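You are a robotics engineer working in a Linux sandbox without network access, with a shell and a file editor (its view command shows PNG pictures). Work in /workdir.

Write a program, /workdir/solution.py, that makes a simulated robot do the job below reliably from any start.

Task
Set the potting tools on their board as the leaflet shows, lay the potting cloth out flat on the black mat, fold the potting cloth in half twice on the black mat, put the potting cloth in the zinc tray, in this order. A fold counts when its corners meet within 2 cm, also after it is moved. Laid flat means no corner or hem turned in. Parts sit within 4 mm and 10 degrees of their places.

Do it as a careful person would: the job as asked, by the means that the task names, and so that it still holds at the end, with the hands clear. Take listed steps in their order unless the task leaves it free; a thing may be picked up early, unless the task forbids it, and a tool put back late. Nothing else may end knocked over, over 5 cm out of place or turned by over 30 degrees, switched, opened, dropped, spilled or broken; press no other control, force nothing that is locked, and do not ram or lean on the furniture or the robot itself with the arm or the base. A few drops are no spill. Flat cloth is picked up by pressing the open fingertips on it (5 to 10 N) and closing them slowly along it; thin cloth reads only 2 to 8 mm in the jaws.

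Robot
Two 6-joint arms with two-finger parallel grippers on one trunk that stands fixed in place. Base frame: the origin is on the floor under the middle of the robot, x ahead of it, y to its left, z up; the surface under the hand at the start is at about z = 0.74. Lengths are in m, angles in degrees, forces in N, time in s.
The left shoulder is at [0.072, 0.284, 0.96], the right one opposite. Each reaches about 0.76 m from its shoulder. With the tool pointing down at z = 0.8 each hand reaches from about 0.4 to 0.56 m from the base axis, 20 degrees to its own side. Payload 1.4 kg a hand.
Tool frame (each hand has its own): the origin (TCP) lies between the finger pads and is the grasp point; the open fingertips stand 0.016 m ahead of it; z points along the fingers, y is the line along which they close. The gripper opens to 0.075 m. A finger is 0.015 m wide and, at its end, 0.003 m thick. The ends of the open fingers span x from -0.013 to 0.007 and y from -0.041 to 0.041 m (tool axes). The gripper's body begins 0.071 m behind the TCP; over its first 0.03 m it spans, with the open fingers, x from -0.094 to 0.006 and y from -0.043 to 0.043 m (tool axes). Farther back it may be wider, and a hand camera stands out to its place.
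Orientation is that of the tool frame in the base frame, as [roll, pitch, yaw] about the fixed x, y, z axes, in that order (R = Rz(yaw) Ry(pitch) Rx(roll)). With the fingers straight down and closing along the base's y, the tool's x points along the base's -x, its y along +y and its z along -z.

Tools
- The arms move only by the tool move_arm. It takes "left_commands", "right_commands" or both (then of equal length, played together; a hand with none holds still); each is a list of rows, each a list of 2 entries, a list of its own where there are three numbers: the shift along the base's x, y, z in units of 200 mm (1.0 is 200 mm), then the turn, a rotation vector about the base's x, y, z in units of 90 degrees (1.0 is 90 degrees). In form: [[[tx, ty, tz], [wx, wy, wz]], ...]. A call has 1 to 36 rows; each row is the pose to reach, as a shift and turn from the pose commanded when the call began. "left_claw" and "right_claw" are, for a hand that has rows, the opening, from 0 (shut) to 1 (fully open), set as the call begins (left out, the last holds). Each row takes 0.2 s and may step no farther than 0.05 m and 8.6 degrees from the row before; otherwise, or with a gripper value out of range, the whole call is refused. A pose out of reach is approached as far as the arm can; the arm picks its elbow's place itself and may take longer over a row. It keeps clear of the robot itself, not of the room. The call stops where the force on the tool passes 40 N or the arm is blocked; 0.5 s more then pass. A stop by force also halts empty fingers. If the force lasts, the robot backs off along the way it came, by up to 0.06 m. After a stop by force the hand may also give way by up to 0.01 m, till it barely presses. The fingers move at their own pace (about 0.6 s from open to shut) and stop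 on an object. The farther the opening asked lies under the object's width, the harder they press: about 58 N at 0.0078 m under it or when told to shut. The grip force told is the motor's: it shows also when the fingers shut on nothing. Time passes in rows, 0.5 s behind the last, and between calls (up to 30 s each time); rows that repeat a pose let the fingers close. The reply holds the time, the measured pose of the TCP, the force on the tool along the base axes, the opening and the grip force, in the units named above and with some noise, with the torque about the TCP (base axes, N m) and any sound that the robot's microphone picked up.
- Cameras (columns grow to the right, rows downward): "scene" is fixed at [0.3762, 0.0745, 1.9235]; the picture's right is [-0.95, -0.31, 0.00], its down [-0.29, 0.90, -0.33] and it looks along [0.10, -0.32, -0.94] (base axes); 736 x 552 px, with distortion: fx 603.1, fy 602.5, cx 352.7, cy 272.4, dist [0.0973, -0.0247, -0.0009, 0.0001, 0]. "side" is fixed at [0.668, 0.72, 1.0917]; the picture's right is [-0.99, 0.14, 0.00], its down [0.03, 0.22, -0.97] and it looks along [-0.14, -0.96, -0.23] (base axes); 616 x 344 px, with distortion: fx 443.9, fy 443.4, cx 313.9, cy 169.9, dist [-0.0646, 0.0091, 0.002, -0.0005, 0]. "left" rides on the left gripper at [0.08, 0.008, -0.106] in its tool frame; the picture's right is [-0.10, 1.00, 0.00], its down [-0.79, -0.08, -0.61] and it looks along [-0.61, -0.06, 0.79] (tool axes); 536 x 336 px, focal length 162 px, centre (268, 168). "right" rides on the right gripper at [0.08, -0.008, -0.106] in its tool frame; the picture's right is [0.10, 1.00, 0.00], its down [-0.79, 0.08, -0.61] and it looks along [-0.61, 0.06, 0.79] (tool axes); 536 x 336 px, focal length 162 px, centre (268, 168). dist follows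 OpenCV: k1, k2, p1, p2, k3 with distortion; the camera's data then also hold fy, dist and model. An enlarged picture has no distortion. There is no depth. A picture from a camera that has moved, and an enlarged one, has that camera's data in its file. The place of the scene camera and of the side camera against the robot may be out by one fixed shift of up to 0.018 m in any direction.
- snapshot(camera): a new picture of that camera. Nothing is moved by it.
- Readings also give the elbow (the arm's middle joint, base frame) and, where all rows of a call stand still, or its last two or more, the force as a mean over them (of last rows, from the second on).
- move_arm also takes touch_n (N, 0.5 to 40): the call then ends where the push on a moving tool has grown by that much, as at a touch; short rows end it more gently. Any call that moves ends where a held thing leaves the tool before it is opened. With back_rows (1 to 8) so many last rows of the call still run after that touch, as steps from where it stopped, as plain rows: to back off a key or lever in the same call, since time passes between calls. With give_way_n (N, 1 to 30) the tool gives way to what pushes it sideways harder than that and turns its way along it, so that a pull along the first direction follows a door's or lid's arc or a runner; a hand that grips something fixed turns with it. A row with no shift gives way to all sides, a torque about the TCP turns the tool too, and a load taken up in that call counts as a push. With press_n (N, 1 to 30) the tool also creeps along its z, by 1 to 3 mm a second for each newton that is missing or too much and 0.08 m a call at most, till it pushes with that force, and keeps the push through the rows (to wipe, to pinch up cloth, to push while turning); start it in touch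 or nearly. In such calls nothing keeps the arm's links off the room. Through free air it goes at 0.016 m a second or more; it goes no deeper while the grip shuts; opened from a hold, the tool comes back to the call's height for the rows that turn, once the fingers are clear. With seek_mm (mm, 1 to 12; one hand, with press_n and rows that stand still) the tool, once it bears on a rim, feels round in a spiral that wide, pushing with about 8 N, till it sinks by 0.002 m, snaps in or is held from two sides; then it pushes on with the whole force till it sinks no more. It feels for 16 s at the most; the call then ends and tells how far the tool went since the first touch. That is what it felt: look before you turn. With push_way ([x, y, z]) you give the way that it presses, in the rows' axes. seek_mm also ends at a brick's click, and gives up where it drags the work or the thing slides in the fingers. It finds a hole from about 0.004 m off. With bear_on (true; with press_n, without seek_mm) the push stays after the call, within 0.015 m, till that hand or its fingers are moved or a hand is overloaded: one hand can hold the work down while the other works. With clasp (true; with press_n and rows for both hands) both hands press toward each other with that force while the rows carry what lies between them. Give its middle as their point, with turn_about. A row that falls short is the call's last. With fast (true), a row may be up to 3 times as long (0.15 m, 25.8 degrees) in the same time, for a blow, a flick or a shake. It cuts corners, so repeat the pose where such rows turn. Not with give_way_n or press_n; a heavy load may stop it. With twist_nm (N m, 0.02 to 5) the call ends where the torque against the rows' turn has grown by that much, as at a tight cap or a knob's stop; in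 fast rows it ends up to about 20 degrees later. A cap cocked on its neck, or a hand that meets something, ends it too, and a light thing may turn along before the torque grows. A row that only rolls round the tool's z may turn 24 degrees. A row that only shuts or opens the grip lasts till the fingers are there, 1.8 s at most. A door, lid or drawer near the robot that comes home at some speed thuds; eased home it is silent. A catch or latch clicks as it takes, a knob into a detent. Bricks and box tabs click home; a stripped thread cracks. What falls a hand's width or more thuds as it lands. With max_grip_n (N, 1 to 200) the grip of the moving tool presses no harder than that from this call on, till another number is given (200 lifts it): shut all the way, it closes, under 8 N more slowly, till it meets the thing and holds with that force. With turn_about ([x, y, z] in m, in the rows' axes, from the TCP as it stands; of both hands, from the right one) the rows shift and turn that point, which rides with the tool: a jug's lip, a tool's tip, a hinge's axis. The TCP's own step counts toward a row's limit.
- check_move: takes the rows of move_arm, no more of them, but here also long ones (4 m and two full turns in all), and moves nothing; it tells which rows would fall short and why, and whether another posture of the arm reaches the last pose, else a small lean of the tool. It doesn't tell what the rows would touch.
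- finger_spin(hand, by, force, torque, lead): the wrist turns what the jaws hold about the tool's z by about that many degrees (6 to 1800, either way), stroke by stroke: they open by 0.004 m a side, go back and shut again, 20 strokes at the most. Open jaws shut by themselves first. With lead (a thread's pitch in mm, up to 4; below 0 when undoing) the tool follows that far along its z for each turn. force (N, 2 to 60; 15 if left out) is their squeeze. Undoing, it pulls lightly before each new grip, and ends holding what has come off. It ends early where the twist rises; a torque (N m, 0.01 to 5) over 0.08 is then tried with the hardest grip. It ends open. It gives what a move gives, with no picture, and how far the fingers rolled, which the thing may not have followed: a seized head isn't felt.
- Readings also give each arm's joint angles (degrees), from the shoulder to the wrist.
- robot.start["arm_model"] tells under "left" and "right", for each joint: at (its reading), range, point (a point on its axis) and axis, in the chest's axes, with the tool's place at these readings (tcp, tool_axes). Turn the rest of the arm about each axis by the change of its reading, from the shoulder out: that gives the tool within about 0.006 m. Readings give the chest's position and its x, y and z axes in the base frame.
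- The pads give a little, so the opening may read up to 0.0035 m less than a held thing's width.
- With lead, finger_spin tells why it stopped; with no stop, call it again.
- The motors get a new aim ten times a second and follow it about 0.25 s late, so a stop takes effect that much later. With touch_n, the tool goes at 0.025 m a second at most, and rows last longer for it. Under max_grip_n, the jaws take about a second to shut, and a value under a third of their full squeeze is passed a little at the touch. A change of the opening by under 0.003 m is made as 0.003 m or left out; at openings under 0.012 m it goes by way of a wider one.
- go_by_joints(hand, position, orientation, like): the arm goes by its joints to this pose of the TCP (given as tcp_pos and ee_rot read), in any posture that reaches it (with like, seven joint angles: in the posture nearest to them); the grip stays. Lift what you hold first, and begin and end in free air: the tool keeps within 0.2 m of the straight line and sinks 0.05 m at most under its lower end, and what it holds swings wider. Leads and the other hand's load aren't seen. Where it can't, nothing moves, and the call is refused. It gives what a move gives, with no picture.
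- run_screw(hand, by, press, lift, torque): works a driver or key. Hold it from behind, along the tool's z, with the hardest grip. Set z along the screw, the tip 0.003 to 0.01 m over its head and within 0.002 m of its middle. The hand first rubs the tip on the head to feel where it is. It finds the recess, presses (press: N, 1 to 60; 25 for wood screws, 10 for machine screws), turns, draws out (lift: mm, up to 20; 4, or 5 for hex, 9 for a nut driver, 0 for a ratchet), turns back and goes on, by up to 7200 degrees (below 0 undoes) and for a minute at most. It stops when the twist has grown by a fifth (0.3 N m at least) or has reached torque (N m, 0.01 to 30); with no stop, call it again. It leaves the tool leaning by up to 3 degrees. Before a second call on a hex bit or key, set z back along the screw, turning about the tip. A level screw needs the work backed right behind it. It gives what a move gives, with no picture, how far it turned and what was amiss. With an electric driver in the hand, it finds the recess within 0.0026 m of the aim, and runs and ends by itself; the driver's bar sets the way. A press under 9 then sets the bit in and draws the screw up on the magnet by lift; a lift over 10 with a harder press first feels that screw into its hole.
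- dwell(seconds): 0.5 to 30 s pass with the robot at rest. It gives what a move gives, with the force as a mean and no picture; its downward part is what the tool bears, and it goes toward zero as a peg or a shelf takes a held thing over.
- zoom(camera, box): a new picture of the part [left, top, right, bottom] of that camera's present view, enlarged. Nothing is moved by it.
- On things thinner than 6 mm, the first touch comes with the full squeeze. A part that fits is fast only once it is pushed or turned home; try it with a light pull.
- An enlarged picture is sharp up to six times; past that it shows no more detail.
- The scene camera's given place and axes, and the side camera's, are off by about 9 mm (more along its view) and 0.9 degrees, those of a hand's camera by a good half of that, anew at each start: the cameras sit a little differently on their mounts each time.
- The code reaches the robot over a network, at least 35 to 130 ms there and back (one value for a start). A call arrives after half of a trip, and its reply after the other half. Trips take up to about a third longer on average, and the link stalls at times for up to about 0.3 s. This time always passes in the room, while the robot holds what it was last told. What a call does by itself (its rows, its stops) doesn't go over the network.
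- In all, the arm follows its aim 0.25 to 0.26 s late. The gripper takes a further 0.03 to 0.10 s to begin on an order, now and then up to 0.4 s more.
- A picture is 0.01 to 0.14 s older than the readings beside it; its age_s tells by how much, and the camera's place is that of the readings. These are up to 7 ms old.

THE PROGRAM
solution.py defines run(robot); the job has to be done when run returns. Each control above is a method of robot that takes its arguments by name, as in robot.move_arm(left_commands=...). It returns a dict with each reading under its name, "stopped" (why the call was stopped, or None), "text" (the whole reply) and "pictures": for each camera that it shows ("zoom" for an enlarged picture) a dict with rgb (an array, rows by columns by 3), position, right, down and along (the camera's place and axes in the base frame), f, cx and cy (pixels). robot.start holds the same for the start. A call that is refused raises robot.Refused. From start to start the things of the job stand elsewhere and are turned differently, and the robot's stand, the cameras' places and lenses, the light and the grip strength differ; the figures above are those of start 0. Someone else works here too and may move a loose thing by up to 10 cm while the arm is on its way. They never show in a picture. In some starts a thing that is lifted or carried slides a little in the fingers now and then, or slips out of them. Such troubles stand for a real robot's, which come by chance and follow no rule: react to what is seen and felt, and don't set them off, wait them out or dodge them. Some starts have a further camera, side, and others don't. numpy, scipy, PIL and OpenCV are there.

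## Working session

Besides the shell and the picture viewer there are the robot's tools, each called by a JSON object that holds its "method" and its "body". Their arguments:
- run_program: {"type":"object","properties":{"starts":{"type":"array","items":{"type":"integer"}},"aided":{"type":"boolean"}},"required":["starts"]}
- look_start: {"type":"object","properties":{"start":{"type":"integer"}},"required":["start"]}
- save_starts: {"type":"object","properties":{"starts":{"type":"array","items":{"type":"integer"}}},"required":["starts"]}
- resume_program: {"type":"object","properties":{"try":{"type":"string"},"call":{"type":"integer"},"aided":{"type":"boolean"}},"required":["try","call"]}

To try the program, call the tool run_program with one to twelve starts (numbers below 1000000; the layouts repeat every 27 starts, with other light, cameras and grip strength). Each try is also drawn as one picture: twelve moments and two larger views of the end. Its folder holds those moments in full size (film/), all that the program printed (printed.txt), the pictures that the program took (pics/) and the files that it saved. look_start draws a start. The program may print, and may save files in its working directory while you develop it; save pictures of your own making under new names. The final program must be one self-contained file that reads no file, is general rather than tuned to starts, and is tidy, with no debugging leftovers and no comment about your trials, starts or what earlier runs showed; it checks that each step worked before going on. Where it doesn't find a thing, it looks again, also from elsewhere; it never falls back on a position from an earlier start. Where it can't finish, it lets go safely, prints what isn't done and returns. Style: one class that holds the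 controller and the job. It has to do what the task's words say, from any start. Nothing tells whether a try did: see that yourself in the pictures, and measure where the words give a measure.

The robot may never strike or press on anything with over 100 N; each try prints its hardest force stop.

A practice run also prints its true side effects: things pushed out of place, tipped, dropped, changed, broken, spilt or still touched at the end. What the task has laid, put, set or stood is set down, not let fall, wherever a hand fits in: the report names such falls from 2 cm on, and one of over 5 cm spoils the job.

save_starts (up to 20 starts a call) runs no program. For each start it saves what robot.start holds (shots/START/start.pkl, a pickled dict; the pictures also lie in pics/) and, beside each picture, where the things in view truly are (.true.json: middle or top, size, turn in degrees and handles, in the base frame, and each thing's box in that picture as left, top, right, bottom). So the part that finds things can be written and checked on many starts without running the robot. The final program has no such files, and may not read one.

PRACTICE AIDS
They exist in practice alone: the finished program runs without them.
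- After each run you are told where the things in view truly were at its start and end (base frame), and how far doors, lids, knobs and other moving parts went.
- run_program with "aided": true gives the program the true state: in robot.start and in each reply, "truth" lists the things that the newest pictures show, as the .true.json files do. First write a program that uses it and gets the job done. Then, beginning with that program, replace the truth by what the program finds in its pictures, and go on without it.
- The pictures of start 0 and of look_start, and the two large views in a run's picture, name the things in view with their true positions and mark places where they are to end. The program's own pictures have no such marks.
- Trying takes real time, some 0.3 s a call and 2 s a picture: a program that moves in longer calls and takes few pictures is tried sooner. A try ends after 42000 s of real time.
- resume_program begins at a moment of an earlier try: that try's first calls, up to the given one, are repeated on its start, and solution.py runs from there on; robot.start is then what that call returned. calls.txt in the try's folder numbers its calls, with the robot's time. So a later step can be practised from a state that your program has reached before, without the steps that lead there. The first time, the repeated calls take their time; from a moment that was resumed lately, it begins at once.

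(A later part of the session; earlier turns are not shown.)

```bash
cd /workdir && cat src/r_job.py && cat exp/s4.py exp/slib.py exp/plib.py exp/p3.py exp/p1.py
```

```text
    # ------------------------------------------------------------ the job

    def take_bearings(self):
        """Finds mat, board and tray and measures the arms against them; tells whether it found them."""
        self.park()
        if not any(self.survey() for _ in range(3)):
            return False
        self.calibrate()
        self.review()
        return True

    def fill_board(self):
        self.clear_board()
        return self.set_tools()

    def put_cloth_away(self):
        """Lays the cloth out, folds it twice and puts it in the tray; it begins anew where a step has not worked."""
        self.clear_tray()
        dev_stage(self, 'items')  # DEV
        for _ in range(4):
            closed = self.fold_once()
            creases = None if closed is None else self.fold_again(closed)
            if creases is not None and self.stow_cloth(creases):
                return True
        return False

    def perform(self):
        """Takes the steps in their order until one fails; gives those that are not done."""
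        steps = {"finding mat, board and tray": self.take_bearings, "setting the tools on their board": self.fill_board,
                 "laying out and folding the cloth and putting it in the tray": self.put_cloth_away}
        undone = list(itertools.dropwhile(lambda name: steps[name](), steps))
        if self.homes and not self.return_furniture():
            undone.append("putting board and tray back in their places")
        self.park()
        return undone
def run(robot):
    j=restore_from(robot,'/workdir/runs/059_start17/ck_412.pkl');guarded(body,j);times(j)
def body(j):
    global SECOND_FOLD
    n=variant(75);base=np.array(SECOND_FOLD)
    if n==1: base[:,3]=0
    if n==2: base[:4,2]=.3
    SECOND_FOLD=base.tolist()
    v=j.cloth_in_sight();st=oblong(v,j.stage[1]);place=j.fold(v,j.second_folds(v,st),.00295)
    w=folded_view(j,'fold2');sidepic(j,'v%d'%n,np.r_[w.middle,MAT_Z],.12);P=oblong(w,place.way);log(np.round(P.sides*1e3))
def variant(first):
    done=[int(os.path.basename(os.path.dirname(f))[:3]) for f in glob.glob('/workdir/runs/*/film.png')];return max(done)+1-first
class Hold:
    def __init__(s,j,force=7,inset=.026,gap=FOLD_GAP,pics=False,pre=0):
        s.j=j;v=j.cloth_in_sight();st=oblong(v,j.stage[1])
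        g=min(j.crease_grips(v,st.corners,(0,2),(HEM_INSET,0,inset,0)),key=lambda g:g.cost);s.g,s.poses,s.v,s.st=g,g.poses,v,st
        s.way=across(g.u)*-np.sign(across(g.u)[0]);s.o=g.middle
        C=true_corners(j);s.C0=C.copy();lead=[i for i in range(4) if (C[i,:2]-C[:,:2].mean(0))@s.way>0];trail=[i for i in range(4) if i not in lead]
        s.order=sorted(trail,key=lambda i:-C[i,2]);s.order+=sorted(lead,key=lambda i:(i-s.order[0])%2);log('order',s.order,'mid',s.o,'cost',g.cost,'mat',j.mat[:2,3],'tray',j.tray[:2,3],list(j.gains))
        for h,T in s.poses.items(): j.travel(h,shifted(T,.06*UP),gap,still=2)
        shifts={h:j.cloth_shift(h,v,apply(T,FINGERTIP)[:2]) for h,T in s.poses.items()}
        s.at={h:shifted(T,lift_to(shifts[h],0.)) for h,T in s.poses.items()}
        s.closed='left' if g.u@st.facing>0 else 'right';s.open=OTHER[s.closed];log('open hand',s.open)
        g2=min(j.crease_grips(v,st.corners,(0,2),(HEM_INSET,0,.085,0)),key=lambda g:g.cost);op,cl=s.open,s.closed
        mid=shifted(g2.poses[op],lift_to(shifts[op]/2+shifts[cl]/2,0.))
        def shut(h,f):
            for grip in (6,25): j.work_jaws([h],0,max_grip_n=grip,**j.push([h],f))
        j.touch_down({cl:s.at[cl]},gap,7,.003);shut(cl,7)
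        j.follow({op:[shifted(mid,.045*UP)]},still=0);j.work_jaws([op],.036);j.touch_down({op:mid},.036,5,.003);shut(op,5);s.rel('mid')
        j.work_jaws([op],.022);j.follow({op:[shifted(mid,.006*UP),shifted(s.at[op],.005*UP)]},.02);j.settle(op,shifted(s.at[op],.004*UP),.002,2)
        j.work_jaws([op],0,2,max_grip_n=25)
        if pics: s.close_up('shut')
        s.rel('shut');log('   hems moved',np.round((true_corners(j)-s.C0)[s.order,:2]@s.way*1e3))
    def rel(s,tag):
        j,g=s.j,s.g
        j.robot.snapshot(camera='left');C=true_corners(j)+np.r_[offset(j),0];m=j.tip(s.open);out=SIDE[s.open]*g.u
        r=[[int((c-m)[:2]@s.way*1e3),int((c-m)[:2]@out*1e3),int((c[2]-.742)*1e3)] for c in C[s.order]]
        log('  ',tag,'s %d z %d/%d'%((m[:2]-s.o)@s.way*1e3,(m[2]-MAT_Z)*1e3,(j.tip(s.closed)[2]-MAT_Z)*1e3),[int(np.degrees(math.atan2(-j.where(h)[:2,2]@s.way,-j.where(h)[2,2]))) for h in (s.open,s.closed)],str(r).replace(', ',' '),'MAX %d'%max([0,*misfit(j).values()]),[round(j.gap(h)*1e3,1) for h in (s.open,s.closed)]);return np.array(r)
    def pic(s,tag):
        j=s.j;m=(j.tip('left')+j.tip('right'))/2;P=box_corners(np.r_[m[:2]-.03*s.way,MAT_Z+.07],.12);ims=[]
        for name in('scene','side'):
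            if name in j.gains:
                c=camera_of(j.robot.snapshot(camera=name)['pictures'][name]) if name=='side' else j.scene
                r=j.picture(name,box_round(c,P,0)).rgb;ims.append(cv2.resize(r,(300,250),interpolation=cv2.INTER_AREA))
        ims.append(cv2.resize(j.picture(s.open,[128,0,408,230]).rgb,(300,250)));frame(np.hstack(ims),tag)
    def close_up(s,tag):
        j=s.j;P=box_corners(j.tip(s.open),.05);ims=[]
        for name in('scene','side'):
            if name in j.gains:
                c=camera_of(j.robot.snapshot(camera=name)['pictures'][name]) if name=='side' else j.scene
                r=j.picture(name,box_round(c,P,0)).rgb;ims.append(cv2.resize(r,(360,300),interpolation=cv2.INTER_AREA))
        ims.append(cv2.resize(j.picture(s.open,[198,70,338,186]).rgb,(360,300)));frame(np.hstack(ims),tag)
    def pose(s,h,a,zo,zc,t,w=0):
        g=s.g;out=lift_to(SIDE[s.open]*g.u,0.);way=lift_to(s.way,0.)
        R=turn(math.radians(t)*np.cross(UP,way))@s.poses[h][:3,:3]
        p=np.r_[s.o+a*s.way,MAT_Z+zo]+out*(g.reach+w)
        if h!=s.open: p=p+(zc-zo)*UP-out*math.sqrt(4*g.reach**2-(zc-zo)**2)
        return tip_poses(R[None],p)[0]
    def raw(s,*route,step=.03,**kw):
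        j=s.j;plans={h:[] for h in HANDS}
        for r in route:
            a,zo,zc,t,w=(*r,0)[:5]
            for h in HANDS:
                for d in sorted(range(-80,81,4),key=abs):
                    T=s.pose(h,a/1e3,zo/1e3,zc/1e3,t+d,w/1e3);sl,room=j.pose_quality(h,T[None],.01,skip=('table',OTHER[h]))
                    if sl[0]>.05 and room[0]>.008: break
                else: return log('no pose',h,r)
                plans[h].append(T)
        ap=j.arms_apart({h:np.array(plans[h]) for h in HANDS}).min()
        if ap<.004: return log('crowded',ap,route)
        j.follow(plans,step,free=False,**kw);return True
import traceback
VIEWS=[]
def tcloth(j): return j.robot.truth.get('potting cloth') if hasattr(j.robot,'truth') else None
def keepv(j,v,tag,**more):
    k='%03d_%s'%(len(VIEWS),tag);VIEWS.append(k)
    pickle.dump(dict(origin=v.origin,tones=v.tones.astype(np.float16),unk=np.packbits(v.unk),rgb=cv2.imencode('.png',v.rgb)[1],truth=tcloth(j),mat=j.mat,tmat=getattr(j.robot,'truth',{}).get('black mat'),scene=j.scene_pose,**more),open('v_%s.pkl'%k,'wb'));return k
def tshort(j):
    t=tcloth(j)
    if not t: return ''
    C=np.array(t['own_corners']);return 'open %.2f tshort %s z %s'%(t['lies_open'],np.round(376-np.linalg.norm(C-np.roll(C,1,0),axis=1)*1e3).astype(int).tolist(),np.round(C[:,2]*1e3-742).astype(int).tolist())
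def dev_smooth(j,v,s,astray):
    log('SMOOTH',keepv(j,v,'smooth'),'share %.3f flaw %.0f astray %.0f'%(v.share,s.flaw*1e3,astray*1e3),*[np.round(x*1e3).astype(int).tolist() for x in (s.missing,s.notches,s.short,s.slack[:2])],tshort(j),'t %.0f'%j.reading['clock'])
def dev_round(j,v,g):
    log('ROUND',keepv(j,v,'round',marks=[x.point for x in (g or {}).values()]),'share %.2f'%v.share,g and {h:'%.1f'%x.hem for h,x in g.items()},tshort(j),'t %.0f n %d'%(j.reading['clock'],j.robot.n))
def dev_near(j,near,view,point): keepv(j,near,'near',point=point)
def dev_hang(j): pass
def dev_laid(j):
    j.robot.snapshot(camera='left');log('   laid',pairs(j))
def pairs(j):
    t=tcloth(j)
    if not t: return ''
    C=np.array(t['own_corners']);return {'%d%d'%(a,b):np.round((C[b]-C[a])*1e3).astype(int).tolist() for a,b in itertools.combinations(range(4),2) if norm(C[a]-C[b])<.12}
def dev_place(j,p): j.flat_truth=true_corners(j).copy();log('   fold: grip %d mid %s way %d %s'%(np.degrees(heading(p.grip.u)),p.middle,np.degrees(heading(p.way)),np.round(p.parts,1)),'tilt',[round(np.degrees(np.arcsin(abs(p.plans[h][-1][2,1])))) for h in HANDS])
def dev_ridge(j,view,place,shifts):
    ref=keepv(j,view,'ref');C0=np.array(j.flat_truth);g=place.grip
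    for h in HANDS:
        p=g.middle+SIDE[h]*g.reach*g.u;v=j.look_at_cloth(h,p,.2)
        if v: keepv(j,v,'lift',hand=h,T=j.where(h),ref=ref,point=p,way=place.way,shift=shifts[h],u=g.u)
    log('   hems moved',np.round((true_corners(j)-C0)[:,:2]@place.way*1e3))
def folded_view(j,tag,near=None):
    j.park();j.track_furniture(j.picture('scene'));v=j.look_at_cloth('scene',near);w=j.look_at_cloth('scene',v.middle,.24 if v.share>.35 else .16)
    log('FOLD',keepv(j,w,tag),'share %.3f'%w.share,pairs(j),'top',(tcloth(j) or {}).get('top_z'),'t %.0f n %d'%(j.reading['clock'],j.robot.n));return w
def offset(j): return j.mat[:2,3]-np.array(j.robot.truth['black mat']['top'][:2]) if 'black mat' in j.robot.truth else np.zeros(2)
def tpose(j,n):
    t=j.robot.truth.get(n);return t and (np.round(np.array(t['centre'][:2])*1e3).tolist(),t['yaw'])
def guarded(f,*a):
    try: return f(*a)
    except Exception: log('CRASH',traceback.format_exc()[-900:])
def dev_strip(j,v,s,flaw,here,best): log('STRIP',keepv(j,v,'strip'),'share %.3f flaw %.0f'%(v.share,flaw*1e3),*[np.round(x*1e3).astype(int).tolist() for x in (s.sides,s.ragged,s.skew)],'facing %d here %.1f/%.1f best %.1f/%.1f swing %d by %s'%(np.degrees(heading(s.facing)),here.cost,here.grip,best.cost,best.grip,np.degrees(best.swing),best.middle-s.middle),pairs(j))
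def dev_tray(j,v,m): log('TRAYED',keepv(j,v,'tray'),'share %.3f margin %.0f'%(v.share,m*1e3),pairs(j),'t %.0f n %d'%(j.reading['clock'],j.robot.n))
def dev_packet(j,v,P,swing): log('PACKET',keepv(j,v,'packet'),'share %.3f'%v.share,np.round(P.sides*1e3).astype(int).tolist(),'swing %d'%np.degrees(swing),pairs(j))
def tray_name(j): return 'zinc tray' if 'zinc tray' in j.robot.truth else 'kit tray'
def dev_stage(j,name,arg=None):
    j.stage=(name,arg)
    if name=='items':
        log('ITEMS',[dev_seat(j,it)[5:] for it in KIT],'intr %.3f %.3f'%(j.intrusion(j.board,BOARD_HALF),j.intrusion(j.tray,TRAY_HALF)),j.strayed('board'),j.strayed('tray'))
    if name in('fold1','fold2'):
        v=folded_view(j,name);sidepic(j,name,np.r_[v.middle,MAT_Z],.13)
    checkpoint(j,name);times(j)
def dev_done(j):
    j.picture('scene');log('END',[dev_seat(j,it)[5:] for it in KIT],j.strayed('board'),j.strayed('tray'),pairs(j));times(j)
def dev_pinch(j,h,T):
    if tcloth(j): log('   corner dist',np.round(np.linalg.norm(true_corners(j)[:,:2]+offset(j)-apply(T,FINGERTIP)[:2],axis=1)*1e3).astype(int).tolist())
def dev_fetched(j,g):
    v=j.look_at_cloth()
    if v: log('   fetched',keepv(j,v,'round',marks=[x.point for x in g.values()]))
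def restore_from(robot,f):
    d=pickle.load(open(f,'rb'));j=PottingJob.__new__(PottingJob);vars(j).update(d);j.robot=Counted(robot);j.reading=robot.start;j.aim_lost=dict.fromkeys(HANDS,True);j.heap=[];return j
def landing_pics(j,label):
    ims=[]
    for h in HANDS:
        c=j.zoom_on(h,j.tip(h)+np.array([[x,y,z] for x in(-.05,.05) for y in(-.05,.05) for z in(-.03,.01)]));ims.append(cv2.resize(c.rgb,(round(220*c.rgb.shape[1]/c.rgb.shape[0]),220),interpolation=cv2.INTER_AREA))
    m=(j.tip('left')+j.tip('right'))/2
    for name in('scene','side'):
        if name in j.gains:
            c=camera_of(j.robot.snapshot(camera=name)['pictures'][name]) if name=='side' else j.scene
            r=j.picture(name,box_round(c,np.vstack([box_corners(j.tip(h),.04) for h in HANDS]),0)).rgb;s=min(220/r.shape[0],330/r.shape[1]);r=cv2.resize(r,None,fx=s,fy=s,interpolation=cv2.INTER_AREA)
            ims.append(np.pad(r,((0,220-r.shape[0]),(0,0),(0,0))))
    im=np.hstack(ims)[:,:1300];frame(np.pad(im,((0,0),(0,1300-im.shape[1]),(0,0))),label)
def landing_log(j,label,way):
    j.robot.snapshot(camera='left');C=true_corners(j);o=[]
    for h in HANDS:
        p=j.tip(h);d=C+np.r_[offset(j),0]-p;k=np.linalg.norm(d,axis=1).argmin();o.append('tip x %.0f z %.0f corner ahead %.0f z %.0f'%(p[:2]@way*1e3,(p[2]-MAT_Z)*1e3,d[k,:2]@way*1e3,C[k,2]*1e3-742))
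    log('   ',label,' | '.join(o))
def dev_place(j,p):
    if not tcloth(j): return log('   fold: grip %d mid %s way %d %s'%(np.degrees(heading(p.grip.u)),p.middle,np.degrees(heading(p.way)),np.round(p.parts,1)))
    C=j.flat_truth=true_corners(j).copy();trail=[i for i in range(4) if (C[i,:2]-C[:,:2].mean(0))@p.way<0];lead=[i for i in range(4) if i not in trail]
    if p.grip.inner:
        tops=getattr(j,'tops',None)
        if tops: j.order=sorted(trail,key=lambda i:i not in tops)+sorted(lead,key=lambda i:i in tops)
        else: j.order=sorted(trail,key=lambda i:-C[i,2]);j.order+=sorted(lead,key=lambda i:(i-j.order[0])%2)
        j.axes2=np.array([p.way,SIDE[list(p.grip.inner)[0]]*p.grip.u])
    else: j.tops=trail;j.order=None
    log('   fold: grip %d mid %s way %d %s'%(np.degrees(heading(p.grip.u)),p.middle,np.degrees(heading(p.way)),np.round(p.parts,1)),'tilt',*[[int(np.degrees(math.atan2(-T[:2,2]@p.way,-T[2,2]))) for T in p.plans[h][-7::3]] for h in HANDS],'open',p.grip.inner and list(p.grip.inner),pairs(j))
def pairs(j):
    t=tcloth(j)
    if not t: return ''
    C=np.array(t['own_corners']);D=np.linalg.norm(C[:,None]-C,axis=2)
    if D.max()<.12 and getattr(j,'order',None):
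        R=(C[j.order,:2]-C[j.order[2],:2])@j.axes2.T
        return 'LAYERS s %s out %s z %s MAX %.0f ADJ %.0f'%(*[np.round(x*1e3).astype(int).tolist() for x in (R[:,0],R[:,1],C[j.order,2]-.742)],D.max()*1e3,max(D[i,i-1] for i in range(4))*1e3)
    return {'%d%d'%(a,b):np.round((C[b]-C[a])*1e3).astype(int).tolist() for a,b in itertools.combinations(range(4),2) if D[a,b]<.12}
def dev_ridge(j,view,place,shifts):
    if tcloth(j): j.robot.snapshot(camera='left');log('   hems moved',np.round((true_corners(j)-j.flat_truth)[j.order or slice(4),:2]@place.way*1e3),[j.gap(h) for h in HANDS])
def run(robot):
    j=PottingJob(Counted(robot));j.keep=0;j.robot._cap[0]=1000
    guarded(body,j);times(j)
def body(j):
    j.take_bearings();j.clear_board();j.clear_tray();checkpoint(j,'begin');times(j)
    closed=j.fold_once()
    if closed is None: return
    j.robot._cap[0]=j.reading['clock']+450
    creases=j.fold_again(closed)
    if creases is not None: log('STOWED',j.stow_cloth(creases))
def run(robot):
    j=PottingJob(Counted(robot));j.keep=0
    log('UNDONE',guarded(j.perform));guarded(dev_done,j)
```

```bash
cd /workdir && cat src/p_cloth.py
```

```text
    # ------------------------------------------------------------ handling the cloth

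    def look_at_cloth(self, name="scene", near=None, half=0.36):
        """The cloth as a camera shows it round the mat or round a place, or None."""
        grid = lift_to(plan_points(self.mat[:2, 3] if near is None else near, half), MAT_Z + 0.002)
        cam = self.zoom_on(name, grid[::len(grid) - 1, ::len(grid) - 1].reshape(-1, 3))
        hidden = cam.covered.astype(np.uint8)
        paint_hull(hidden, cam, apply(self.board, box_corners([0, 0, -0.01], [*BOARD_HALF + 0.003, 0.011])))
        for part in [s for parts in self.item_solids().values() for s in parts]:
            paint_hull(hidden, cam, apply(part.T, box_corners([0, 0, 0], part.half + part.radius * np.array([1, 1, 0]))))
        pixels = project(cam, grid)
        tones, unknown = sample(cam.tones, pixels), (sample(hidden, pixels) > 0) | ~in_view(cam, pixels)
        unknown[[0, -1]] = unknown[:, [0, -1]] = True
        unknown |= apply(inverse(self.table_frame()), grid)[..., 0] < -MAT_HALF[0] - 0.012
        on_mat = (np.abs(apply(inverse(self.mat), grid)[..., :2]) < MAT_HALF).all(2)
        bare = on_mat & ~unknown & (tones[..., 0] - tones[..., 1] < 0.13)
        if bare.sum() > 2000:
            tones[..., :2] -= np.median(tones[bare], 0)[:2] - 0.02
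        view = cloth_view(grid[0, 0, :2], tones, unknown, near)
        if view: view.rgb = sample(cam.rgb, pixels); view.tones = tones; view.unk = unknown  # DEV
        return view

    def pinch_options(self, hand, point, along, gap, play=0.2, moves=(), height=MAT_Z):
        """Tool poses that set both fingertips on the mat, closing about along a heading, and can go on by these moves; and their costs."""
        options = [(off, hand_axes(along + off + side, lean)) for off in np.unique([-play, 0, play])
                   for side in (-math.pi / 2, math.pi / 2) for lean in np.radians(np.arange(-28, 41, 4))]
        T = tip_poses(np.array([R for _, R in options]), lift_to(point, height))
        slack, room = self.pose_quality(hand, T, gap, skip=("table", OTHER[hand]))
        for move in [pose(p=0.05 * UP), *moves]:
            slack = np.minimum(slack, self.angles_for(hand, move @ T)[1])
        return T, (3 * np.abs([off for off, _ in options]) + 4 * (1 + T[:, 2, 2]) + 4 * np.maximum(0.25 - slack, 0)
                   + 60 * np.maximum(0.025 - room, 0) + 50 * ((slack < 0.03) | (room < 0.006)))

    def pinch_pair(self, points, along, gap, play=0.0):
        """Poses for both hands to pinch at their points side by side, and their cost."""
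        (A, a), (B, b) = (self.pinch_options(h, points[h], along[h], gap, play) for h in HANDS)
        i, k = np.unravel_index(np.argsort(a[:, None] + b, axis=None)[:1300], (len(a), len(b)))
        cost = a[i] + b[k]
        if cost[0] < 50:
            cost += 2 * crowding(self.arms_apart({"left": A[i], "right": B[k]}, gap))
        return {"left": A[i[cost.argmin()]], "right": B[k[cost.argmin()]]}, float(cost.min())

    def work_jaws(self, hands, gap, rows=1, **options):
        """Sets the opening while the arms keep their aim."""
        call = {}
        for h in hands:
            call[h + "_commands"], call[h + "_claw"] = [[[0, 0, 0], [0, 0, 0]]] * rows, min(1.0, gap / FULL_GAP)
        self.reading = self.robot.move_arm(**call, **options)
        for h in hands:
            self.aim_lost[h] = bool(self.aim_lost[h] or self.reading["stopped"] or "press_n" in options)

    def push(self, hands, force):
        """Options of a move that keep the fingertips pressed straight down."""
        return {"press_n": force, "push_way": unit(sum(unit(give(h, self.motor_angles(h))[1]) for h in hands)).tolist()}

    def touch_down(self, poses, gap, force, within=0.01):
        """Sets the open fingertips of one or both hands on the cloth, this near their places along the closing line, and presses."""
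        aims = dict(poses)
        for _ in range(3):
            self.follow({h: [shifted(T, z * UP) for z in (0.027, 0.02, 0.014)] for h, T in aims.items()}, 0.025)
            for h, T in aims.items():
                self.settle(h, shifted(T, 0.014 * UP), 0.0015, 2)
            self.follow({h: [shifted(T, 0.001 * UP)] for h, T in aims.items()}, 0.006, free=False, still=1)
            misses = {h: (self.tip(h) - apply(poses[h], FINGERTIP)) * [1, 1, 0] for h in aims}
            aims = {h: shifted(T, -0.7 * misses[h]) for h, T in aims.items() if abs(misses[h] @ T[:3, 1]) > within}
            if not aims:
                break
            log('   again', {h: np.round(misses[h] * 1e3, 1) for h in aims})  # DEV
        self.trail = [{h: self.tip(h) for h in poses}]  # DEV
        angles = {h: self.angles_for(h, shifted(self.where(h), np.clip(T[2, 3] - 0.001 - self.where(h)[2, 3], -0.004, 0) * UP))[0] for h, T in poses.items()}
        self.play({h: [q + force * give(h, q)[0]] for h, q in angles.items()})
        self.work_jaws(poses, gap, 2, **self.push(poses, force))
        self.trail.append({h: self.tip(h) for h in poses})  # DEV

    def pinch(self, poses, gap, lift=0.025, within=0.01, force=7):
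        """Presses the open fingertips on the cloth and shuts them slowly; tells whether they hold cloth."""
        self.touch_down(poses, gap, force, within)
        for grip in (6, 25):
            self.work_jaws(poses, 0, max_grip_n=grip, **self.push(poses, force))
        self.trail.append({h: self.tip(h) for h in poses})  # DEV
        if lift:
            self.follow({h: [shifted(self.where(h), lift * UP)] for h in poses}, 0.015)
        for h, T in poses.items(): log('   pinch', h, 'lean', round(np.degrees(np.arccos(-T[2, 2]))), self.gap(h), np.round((np.array([t[h] for t in self.trail]) - apply(T, FINGERTIP)) * 1e3).astype(int).tolist())  # DEV
        return all(map(self.holds_cloth, poses))

    def stroke(self, hand, T, by, gap, swing=0.0):
        """Presses the fingertips on the cloth and draws it along the mat, turning it as well."""
        self.travel(hand, shifted(T, 0.05 * UP), gap, still=0)
        self.touch_down({hand: T}, gap, 3)
        start, by, count = self.where(hand), lift_to(by, 0.0), math.ceil(max(norm(by) / 0.01 + 0.4, abs(swing) / 0.07))
        parts = np.arange(1, count + 1) / count
        path = tip_poses(np.array([turn(s * swing * UP) @ start[:3, :3] for s in parts]), self.tip(hand) + np.outer(parts, by + STROKE_LAG * unit(by)))
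        self.aim[hand] = self.motor_angles(hand)
        self.play({hand: list(self.angles_for(hand, path)[0])}, **self.push([hand], 3))
        self.trail.append({hand: self.tip(hand)})  # DEV
        self.follow({hand: [shifted(self.where(hand), 0.05 * UP)]}, 0.02, still=0)
        log('   stroke', hand, np.round(by * 1e3), round(np.degrees(swing)), np.round((np.array([t[hand] for t in self.trail]) - apply(T, FINGERTIP)) * 1e3).astype(int).tolist())  # DEV

    def holds_cloth(self, hand):
        return 0.001 < self.gap(hand) < 0.03

    def cloth_shift(self, hand, view, point):
        """How far the cloth round a point lies from where a view showed it, as a hand's camera sees it; None if it is not that cloth."""
        near = self.look_at_cloth(hand, point, 0.06)
        if near is None:
            return None
        known = (near.unknown == 0).astype(np.float32)
        wider = plan_sample(view, view.red, plan_points(point, 0.082))
        scores = np.nan_to_num(cv2.matchTemplate(wider, near.red, cv2.TM_CCOEFF_NORMED, mask=known), posinf=0, neginf=0)
        scores = cv2.resize(scores, None, fx=4, fy=4, interpolation=cv2.INTER_CUBIC)
        shift = 0.022 - ((np.array(cv2.minMaxLoc(scores)[3]) + 0.5) / 4 - 0.5) * PLAN_STEP
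        log('   shift', hand, np.round(shift * 1e3, 1), '%.2f' % scores.max(), 'known %.2f' % known.mean()); dev_near(self, near, view, point)  # DEV
        return shift if scores.max() > 0.6 and np.abs(shift).max() < 0.021 else None

    def let_go(self, hands, gap=0.04):
        self.work_jaws(hands, gap)
        self.follow({h: [shifted(self.where(h), 0.07 * UP)] for h in hands}, 0.025, still=0)

    def stretch(self, longest):
        """Draws the hands apart until the cloth between them is taut; gives the length that it has between them."""
        poses = {h: self.where(h) for h in HANDS}
        span = self.tip("left") - self.tip("right")
        wanted = reached = norm(span)
        while wanted < longest and wanted - reached < 0.02 and all(map(self.holds_cloth, HANDS)):
            wanted += 0.03
            self.follow({h: [shifted(poses[h], SIDE[h] * unit(span) * (wanted - norm(span)) / 2)] for h in HANDS}, 0.02, free=False)
            reached = norm(self.tip("left") - self.tip("right"))
        log('   stretch %.3f -> %.3f %.3f' % (norm(span), wanted, reached), self.gap('left'), self.gap('right'))  # DEV
        return reached - 0.6 * (wanted - reached)

    # ------------------------------------------------------------ laying the cloth down

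    def ground_costs(self):
        """Maps of the places round the mat: how unfit each is for the cloth, and the room that a hand and a hem have there."""
        grid = box_grid(self.mat[:2, 3], (0.6, 0.6), 0.01, MAT_Z + 0.008)
        parts = self.furniture()
        tall = [s for group in self.item_solids().values() for s in group if s.half[2] > 0.015]

        def away(solids, z=0.0):
            return np.min([distance_to(s, grid + z * UP) for s in solids] + [np.ones(len(grid))], 0)

        def within(distance, margin):
            return np.clip(1 - distance / margin, 0, 1)

        off_mat, tray = distance_to(solid(self.mat, (*MAT_HALF, 0.1)), grid), [solid(self.tray, (*TRAY_HALF, TRAY_RIM))]
        platform = away([solid(pose(p=PLATFORM[0]), PLATFORM[1] + [0, 0, 0.1])])
        front = apply(inverse(self.table_frame()), grid)[:, 0] + MAT_HALF[0] + 0.012
        cost = (np.clip(off_mat / 0.015 + 0.5, 0, 1) + 8 * np.maximum(off_mat, 0) + 6 * within(away(tray), 0.015)
                + 15 * within(away(parts["board"]), 0.02) + 15 * within(away(tall), 0.06) + 6 * within(platform, 0.02)
                + 6 * within(away(parts["leaflet"], 0.03), 0.02) + 4 * within(front, 0.01))
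        room = np.min([away(tray + parts["board"]), away(tall) - 0.03, platform - 0.02, front + 0.01], 0)
        free = np.min([away(tray + parts["board"]), away(tall) - 0.03, away(parts["leaflet"], 0.03), front + 0.045], 0)
        return NS(origin=grid[0, :2], cost=cost.reshape(121, 121), room=room.reshape(121, 121), free=free.reshape(121, 121))

    def lay_options(self, hands, span, outline, drag, central=False):
        """Places to lay the cloth, best first. The hands end a span apart; outline(s) is the cloth's half width s behind them."""
        ground, (behind, widths) = self.ground_costs(), np.array(outline).T
        s = np.linspace(behind[0], behind[-1], 13)
        shape = np.array([(-b, w * k) for b, w in zip(s, np.interp(s, behind, widths)) for k in np.linspace(-1, 1, 13)])
        trail = shape[-13:] - [drag, 0]
        middles = box_grid(self.mat[:2, 3], (0.15, 0.15), 0.01)[:, :2]
        options = []
        for way in heading(self.mat[:, 0]) + np.radians(np.arange(0, 360, 10)):
            m = direction(way)
            axes, fronts = np.array([m, across(m)]), middles + m * behind[-1] / 2
            aim = self.mat[:2, 3] + 0.015 * m if central else [self.mat[0, 3] - 0.02, 0.0]
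            common = (map_value(ground, ground.cost, fronts[:, None] + shape @ axes).mean(1)
                      + 0.04 * map_value(ground, ground.cost, fronts[:, None] + trail @ axes).mean(1)
                      + 0.3 * np.abs(middles - aim).sum(1))
            for side in (1, -1) if len(hands) == 2 else (0,):
                if side * m[0] < -0.2:
                    continue
                cost, ends = common + 0.1 * (1 - side * m[0]) * abs(side), {}
                for h in hands:
                    ends[h] = fronts + side * SIDE[h] * across(m) * span / 2
                    last, first = (np.linalg.norm(p - SHOULDER[h][:2], axis=1) for p in (ends[h], ends[h] - m * behind[-1]))
                    cost = cost + (4 * np.maximum(last - 0.63, 0) + 20 * np.maximum(last - 0.68, 0) + 6 * np.maximum(0.2 - last, 0)
                                   + 3 * np.maximum(first - 0.63, 0) + 20 * np.maximum(first - 0.72, 0) + 6 * np.maximum(0.19 - first, 0)
                                   + 12 * np.maximum(0.03 - map_value(ground, ground.room, ends[h]), 0))
                k = cost.argmin()
                options.append(NS(cost=float(cost[k]), way=m, side=side, ends={h: ends[h][k] for h in hands}))
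        return sorted(options, key=lambda o: o.cost)

    def lay_down(self, options, length, grips):
        """Trails the hanging cloth of this length onto the mat at the first place that the arms can serve; gives that place."""
        starts, platform = {h: self.where(h) for h in grips}, solid(pose(p=PLATFORM[0]), PLATFORM[1] + [0, 0, 1])
        for option, drag in [(o, d) for o in options[:4] for d in (0.07, 0.035, 0.0)] + [(o, 0.0) for o in options[4:12]]:
            steps = [(-length - drag - 0.015, length + 0.035, 0, 0), (-length - drag + 0.125, length - 0.04, 0, 0), *LANDING]
            routes, axes, aside = {}, {}, across(option.way)
            for h, grip in grips.items():
                upright = turn(UP * (heading(-option.way) - grip.inward)) @ grip.pose[:3, :3]
                routes[h] = [lift_to(option.ends[h] + s * option.way + pull * option.side * SIDE[h] * aside, MAT_Z + z) for s, z, pull, _ in steps]
                axes[h] = [turn(-tilt * lift_to(aside, 0.0)) @ upright for *_, tilt in steps]
            if any(distance_to(platform, route[0]) < 0.025 for route in routes.values()):
                continue
            plans, cost = self.plan_routes(starts, routes, axes)
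            if cost < 50 and self.passable(plans):
                log('   lay', 'way %.0f' % np.degrees(heading(option.way)), 'cost %.2f %.1f' % (option.cost, cost), 'drag', drag, 'len %.2f' % length, list(option.ends.values()))  # DEV
                self.follow(plans, 0.03, free=False)
                return option
            if cost < 50: log('   impassable')  # DEV
        return None

    # ------------------------------------------------------------ spreading the cloth

    def reach_for(self, hand, spots):
        """How hard it is for a hand to pinch each spot, and where: one that is too far off has to be stroked nearer first."""
        count, ground = len(spots.hem), self.ground_costs()
        efforts = [self.pinch_options(hand, spots.points[k], heading(spots.along[k]), PINCH_GAP)[1].min() for k in np.arange(1, count + 1, 3) % count]
        efforts, handy = np.repeat(efforts, 3)[:count], ground.origin + 0.01 * np.argwhere((ground.room > 0.05) & (ground.cost < 2))
        handy = np.vstack([handy[np.linalg.norm(handy - SHOULDER[hand][:2], axis=1) < EASY_REACH], SHOULDER[hand][:2]])
        excess, nearest = cKDTree(handy).query(spots.points)
        away = np.min([np.linalg.norm(spots.points - SHOULDER[h][:2], axis=1) for h in HANDS], 0)
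< truncated lines 215-231 >
....0], [-50, -0.6, 0]))
        best, near = NS(score=-1.5, grips=None), np.linalg.norm(spots.points[:, None] - spots.points, axis=2) < 0.025
        for _ in range(25 * both):
            i, k = np.unravel_index(score.argmax(), score.shape)
            if score[i, k] < best.score:
                break
            pair = {"left": i, "right": k}
            poses, cost = self.pinch_pair({h: places[h][pair[h]] for h in HANDS}, {h: heading(spots.along[pair[h]]) for h in HANDS}, PINCH_GAP, 0.2)
            rating = score[i, k] - 0.3 * crowding(self.arms_apart({h: poses[h][None] for h in HANDS}, PINCH_GAP))[0]
            if cost < 50 and rating > best.score:
                best = NS(score=rating, grips={h: grip(h, pair[h], poses[h]) for h in HANDS})
                best.text = 'score %.2f worth %.1f %.1f hold %.1f len %.3f dir %d cost %.1f fetch %s' % (score[i, k], spots.worth[i], spots.worth[k], hold_worth(spots)[i, k], norm(spots.points[i] - spots.points[k]), np.degrees(heading(span[i, k])), cost, [int(1e3 * norm(g.point - g.spot)) for g in best.grips.values()])  # DEV
            score[np.ix_(near[i], near[k])] = -math.inf
        if best.grips:
            log('   pair', best.text)  # DEV
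            return best.grips
        hand = max(HANDS, key=lambda h: worth[h].max())
        k = worth[hand].argmax()
        poses, costs = self.pinch_options(hand, places[hand][k], heading(spots.along[k]), PINCH_GAP)
        return {hand: grip(hand, k, poses[costs.argmin()])} if costs.min() < 50 else None

    def grip_anew(self, hand, grip, camera):
        """The grip at about the same place as a camera shows the cloth now, or None."""
        view = self.look_at_cloth(camera, grip.point, 0.13)
        if view is None:
            return None
        spots = edge_spots(view)
        off = np.linalg.norm(spots.points - grip.point, axis=1)
        k = np.argmax(spots.worth - (off / 0.03) ** 2 + spots.along @ grip.along)
        T, cost = self.pinch_options(hand, spots.points[k], heading(spots.along[k]), PINCH_GAP)
        cost += (3 * (3 - (T[:, :3, :3] * grip.pose[:3, :3]).sum((1, 2)))
                 + 2 * crowding(self.arms_apart({hand: T, OTHER[hand]: self.where(OTHER[hand])[None]}, PINCH_GAP)))
        log('   moved', hand, camera, np.round((spots.points[k] - grip.point) * 1e3), 'hem %.1f worth %.1f cost %.1f' % (spots.hem[k], spots.worth[k], cost.min()))  # DEV
        if off[k] > 0.045 or spots.worth[k] < -1.5 or cost.min() >= 50:
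            return None
        return NS(spot=grip.spot, point=spots.points[k], along=spots.along[k], hem=spots.hem[k], pose=T[cost.argmin()])

    def take_edge(self, hand, grip):
        """Looks at a spot of the edge once more and pinches it; gives the grip that holds, or None."""
        for attempt in range(3):
            seen = self.grip_anew(hand, grip, "scene")
            if seen is None:
                self.travel(hand, shifted(grip.pose, 0.1 * UP), PINCH_GAP)
                seen = self.grip_anew(hand, grip, hand)
            if seen is None:
                break
            grip, gap = seen, PINCH_GAP + 0.005 * attempt
            T = shifted(grip.pose, lift_to(0.006 * attempt * across(grip.along), 0.0))
            self.travel(hand, shifted(T, 0.07 * UP), gap, still=0)
            dev_pinch(self, hand, T)  # DEV
            if self.pinch({hand: T}, gap) and (self.gap(hand) < 0.009 or attempt == 2):
                return grip
            self.let_go([hand], PINCH_GAP)
        return None

    def lay_from_one_hand(self, hand, grip):
        """Draws the cloth over the mat with the one hand that holds it."""
        grip.inward = heading(self.mat[:2, 3] - self.tip(hand)[:2])
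        self.carry({hand: [np.r_[(self.tip(hand)[:2] + self.mat[:2, 3]) / 2, max(self.tip(hand)[2], MAT_Z + 0.25)]]})
        return self.lay_down(self.lay_options([hand], 0.0, [(0.0, 0.03), (0.34, 0.14)], 0.07), 0.36, {hand: grip})

    def lay_from_both_hands(self, view, held):
        """Lifts the cloth, draws it taut and lays it down, if it can with the side that lay up still up."""
        span, middle = held["left"].spot - held["right"].spot, (held["left"].spot + held["right"].spot) / 2
        body = (view.middle - middle) @ across(unit(span))
        width = norm(self.tip("left") - self.tip("right"))
        first = self.lay_options(HANDS, 0.3, [(-0.045, 0.17), (0.33, HALF_SIDE)], 0.07)[0]
        line = first.ends["left"] - first.ends["right"]
        over = (first.ends["left"] + first.ends["right"]) / 2 - 0.18 * first.way
        up = {h: np.r_[self.tip(h)[:2] + 0.3 * (view.middle - middle), MAT_Z + 0.16] for h in HANDS}
        high = {h: np.r_[over + SIDE[h] * unit(line) * max(width, min(width + 0.04, 0.2)) / 2, MAT_Z + 0.41] for h in HANDS}
        swing = turn([0, 0, wrap(heading(line) - heading(span))])
        if not self.carry({h: [up[h], high[h]] for h in HANDS}, {h: [held[h].pose[:3, :3], swing @ held[h].pose[:3, :3]] for h in HANDS}):
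            log('   NO LIFT')  # DEV
            return None
        width = self.stretch(0.47)
        if not all(map(self.holds_cloth, HANDS)):
            return None
        dev_hang(self)  # DEV
        length = float(np.interp(width, [0.2, 0.3, 0.37, 0.43], [0.39, 0.33, 0.315, 0.29]))
        outline = [(-0.02, width / 2 + 0.02), (length, min(width / 2 + 0.05, HALF_SIDE))]
        options = sorted(self.lay_options(HANDS, width, outline, 0.07, 0.32 < width < 0.38), key=lambda o: o.cost + 1.0 * (o.side * body < -0.04))
        log('   flip', round(body, 3), options[0].side)  # DEV
        for side in (options[0].side, -options[0].side):
            for h in HANDS:
                held[h].inward = heading(span) + side * math.pi / 2
            laid = self.lay_down([o for o in options if o.side == side], length, held)
            if laid:
                return laid
        return None

    def put_down(self, gap=0.04):
        """Brings whatever cloth the hands still hold down to the mat, and lets go."""
        hands = [h for h in HANDS if self.gap(h) < 0.03 and not self.parked(h)]
        for _ in range(3):
            high = [h for h in hands if self.holds_cloth(h) and self.tip(h)[2] > MAT_Z + 0.03]
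            if high:
                inward = self.mat[:2, 3] - np.mean([self.tip(h)[:2] for h in high], 0)
                log('   put down', high)  # DEV
                any(self.carry({h: [np.r_[self.tip(h)[:2] + s * inward, MAT_Z + 0.015]] for h in high}, free=False) for s in (0.7, 1.0, 0.3, 0.0))
        if hands:
            self.let_go(hands, gap)

    def spread_once(self, view, grips):
        """Takes the cloth by its edge, with both hands or one, and lays it down anew; gives the way that its free side trails."""
        held = {}
        for grip in grips.values():
            if norm(grip.point - grip.spot) > 0 and self.draw_cloth(grip.spot + 0.008 * across(grip.along), grip.point - grip.spot, gap=0.035):
                self.park()
                dev_fetched(self, grips)  # DEV
        for hand in sorted(grips, key=lambda h: -grips[h].hem):
            grip = self.take_edge(hand, grips[hand])
            if grip is not None:
                held[hand] = grip
                if len(held) < len(grips):
                    self.carry({hand: [self.tip(hand) + lift_to(0.015 * unit(grips[OTHER[hand]].point - grip.point), 0.0)]}, still=0)
        laid = self.lay_from_both_hands(view, held) if len(held) == 2 else None
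        holding = [h for h in held if self.holds_cloth(h)]
        if len(holding) == 1 and (self.tip(holding[0])[2] > MAT_Z + 0.08 or view.share < 0.5 or len(grips) == 1):
            self.work_jaws([OTHER[holding[0]]], PINCH_GAP)
            self.park([OTHER[holding[0]]])
            laid = self.lay_from_one_hand(holding[0], held[holding[0]])
        self.put_down()
        return -laid.way if laid else np.zeros(2)

    # ------------------------------------------------------------ smoothing the cloth

    def cloth_in_sight(self):
        """The cloth, wherever it lies on the table, as the scene camera shows it or else a hand's; or None."""
        self.park()
        self.track_furniture(self.picture("scene"))
        looks = [("scene", middle) for middle in (None, *apply(self.table_frame(), [[0, 0.4, 0], [0, -0.4, 0]])[:, :2])]
        for camera, middle in itertools.chain(looks, ((hand, None) for hand in self.lookouts())):
            view = self.look_at_cloth(camera, middle)
            if view is not None and view.share > 0.08:
                return view
        return None

    def best_square(self, corners):
        """The corners of the nearest good place on the mat for the outspread cloth."""
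        ground, middle = self.ground_costs(), corners.mean(0)
        yaw = heading(sum(direction(heading(c - middle) - k * math.pi / 2) for k, c in enumerate(corners)))
        middles, options = box_grid(self.mat[:2, 3], (0.08, 0.08), 0.008)[:, :2], []
        for swing in np.radians(np.arange(-44, 45, 4)):
            cost = (8 * self.footprint_costs(ground, middles, direction(yaw + swing + math.pi / 4), (CLOTH_SIDE / 2 + 0.01,) * 2)
                    + np.linalg.norm(middles - middle, axis=1) + 0.2 * abs(swing) + 4 * np.maximum(middles[:, 0] - 0.5, 0))
            options.append((cost.min(), middles[cost.argmin()], yaw + swing))
        _, middle, yaw = min(options, key=lambda o: o[0])
        return np.array([middle + CLOTH_SIDE / math.sqrt(2) * direction(yaw + k * math.pi / 2) for k in range(4)])

    def draw_cloth(self, point, by, swing=0.0, gap=STROKE_GAP, height=MAT_Z):
        """Strokes the cloth from a point by a shift and a turn, with the hand that is best for it; tells whether one could."""
        options, moves = [], [flat_pose(*point + s * by, 0.0, s * swing) @ pose(p=-lift_to(point, 0.0)) for s in (0.5, 1.0)]
        for hand, off in itertools.product(HANDS, (0.0, 0.4, -0.4, 0.8, -0.8, 1.2, -1.2)):
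            T, cost = self.pinch_options(hand, point, heading(point - SHOULDER[hand][:2]) + math.pi / 2 + off, gap, 0.0, moves, height)
            _, room = self.pose_quality(hand, np.array(moves) @ T[cost.argmin()], gap, ("table", OTHER[hand]))
            options.append((cost.min() + 0.1 * abs(off) + norm(point - SHOULDER[hand][:2]) + 50 * (room.min() < 0.006), hand, T[cost.argmin()]))
        cost, hand, T = min(options, key=lambda o: o[0])
        if cost < 50:
            self.stroke(hand, T, by, gap, swing)
        return cost < 50

    def unroll(self, state, side, hemmed):
        """Draws the cloth away from a side that is pleated, or rolled under if its hem does not show; tells whether a hand could."""
        a, b, shorts = state.corners[side - 2], state.corners[side - 1], np.maximum(state.short[[side - 3, side - 1]], 0.006)
        ground, out, run = self.ground_costs(), across(unit(a - b)), min((0.015 if hemmed else 0.045) + 1.1 * shorts.max(), 0.135)
        edge, hem = a + (b - a) * (0.2 + 0.6 * shorts[1] / shorts.sum()), np.linspace(a, b, 20)
        ways = sorted((direction(heading(out) + off) for off in (0.0, 0.25, -0.25)),
                      key=lambda way: self.footprint_costs(ground, (a + b) / 2 - HALF_SIDE * out + run * way, out, (HALF_SIDE,) * 2) - 3 * way @ out)
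        strokes = [(edge - inset * out, part * run * way) for part in (1.0, 0.75) for inset in (0.035, 0.06, 0.09, 0.12) for way in ways
                   if map_value(ground, ground.free, hem + (part * run - 0.01) * way).min() > 0]
        return any(map_value(ground, ground.room, point + by) > 0.035 and self.draw_cloth(point, by, gap=0.06) for point, by in strokes)

    def draw_corner(self, state, goal, worn):
        """Strokes the corner outward that most needs it, and has been least worn by strokes; gives the wear after that."""
        order = np.argsort([heading(turn(-heading(self.mat[:, 0]) * UP)[:2, :2] @ (c - state.middle)) for c in state.corners])
        out = np.array([unit(c - goal.mean(0)) for c in goal])
        hidden = np.maximum(state.missing, np.maximum(state.notches, np.roll(state.notches, 1)))
        short = np.maximum(state.short, 0)
        need = (np.roll(hidden, 2) + 0.5 * hidden + 0.4 * np.maximum(state.slack, 0) + 0.3 * (short + np.roll(short, 1))
                + 0.5 * ((goal - state.corners) * out).sum(1))
        for k in np.argsort(-(need + 0.01) * 0.45 ** worn[np.argsort(order)]):
            by = goal[k] - state.corners[k] + out[k] * min(0.008 + 1.5 * hidden[k - 2], 0.05)
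            outward = float(np.clip(by @ out[k], 0.016, 0.08))
            by = outward * out[k] + np.clip(by @ across(out[k]), -outward, outward) * across(out[k])
            point = state.corners[k] - out[k] * (0.036 + state.missing[k])
            if (state.missing[k] < 0.008 or k == state.missing.argmin()) and self.draw_cloth(point, by):
                return 0.7 * worn + (order == k)
        return worn

    def smooth(self, view, trailing):
        """Strokes the cloth outward until it lies square on the mat; gives the last view and whether it does."""
        worn, least, pulls = np.zeros(4), [], 0
        for _ in range(14):
            state = squareness(view)
            goal, rolled = self.best_square(state.corners), rolled_side(view, state, trailing)
            astray = np.linalg.norm(goal - state.corners, axis=1).max()
            dev_smooth(self, view, state, astray)  # DEV
            least.append(min(least[-1:] + [max(state.flaw, 0.4 * astray)]))
            if least[-1] < FLAT_FLAW and max(state.flaw, 0.4 * astray) < FLAT_FLAW:
                return view, True
            if view.share < 0.78 or (len(least) > 5 and least[-1] > least[-6] - 0.002):
                break
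            if rolled and pulls < 2 and self.unroll(state, *rolled):
                pulls += 1
            else:
                worn = self.draw_corner(state, goal, worn)
            view = self.cloth_in_sight()
            if view is None:
                break
        return view, view is not None and squareness(view).flaw < 1.4 * FLAT_FLAW

    def lay_flat(self):
        """Lays the cloth out until it lies flat on the mat; gives the view of it, or None."""
        rng, trailing, stalled, widest, self.heap = np.random.default_rng(int(self.reading["clock"])), np.zeros(2), 0, 0.0, []
        for _ in self.spreads:
            view = self.cloth_in_sight()
            if view is not None and view.share > 0.8 and squareness(view).flaw < 0.09:
                view, flat = self.smooth(view, trailing)
                if flat:
                    return view
            if view is None:
                continue
            stalled, widest = (0, view.share) if view.share > widest + 0.04 or stalled == 5 else (stalled + 1, widest)
            grips = self.choose_grips(view, trailing, rng, 0.03 + 0.07 * stalled, stalled < 5 or view.share > 0.68)
            dev_round(self, view, grips)  # DEV
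            trailing = self.spread_once(view, grips) if grips else trailing
        return None
```

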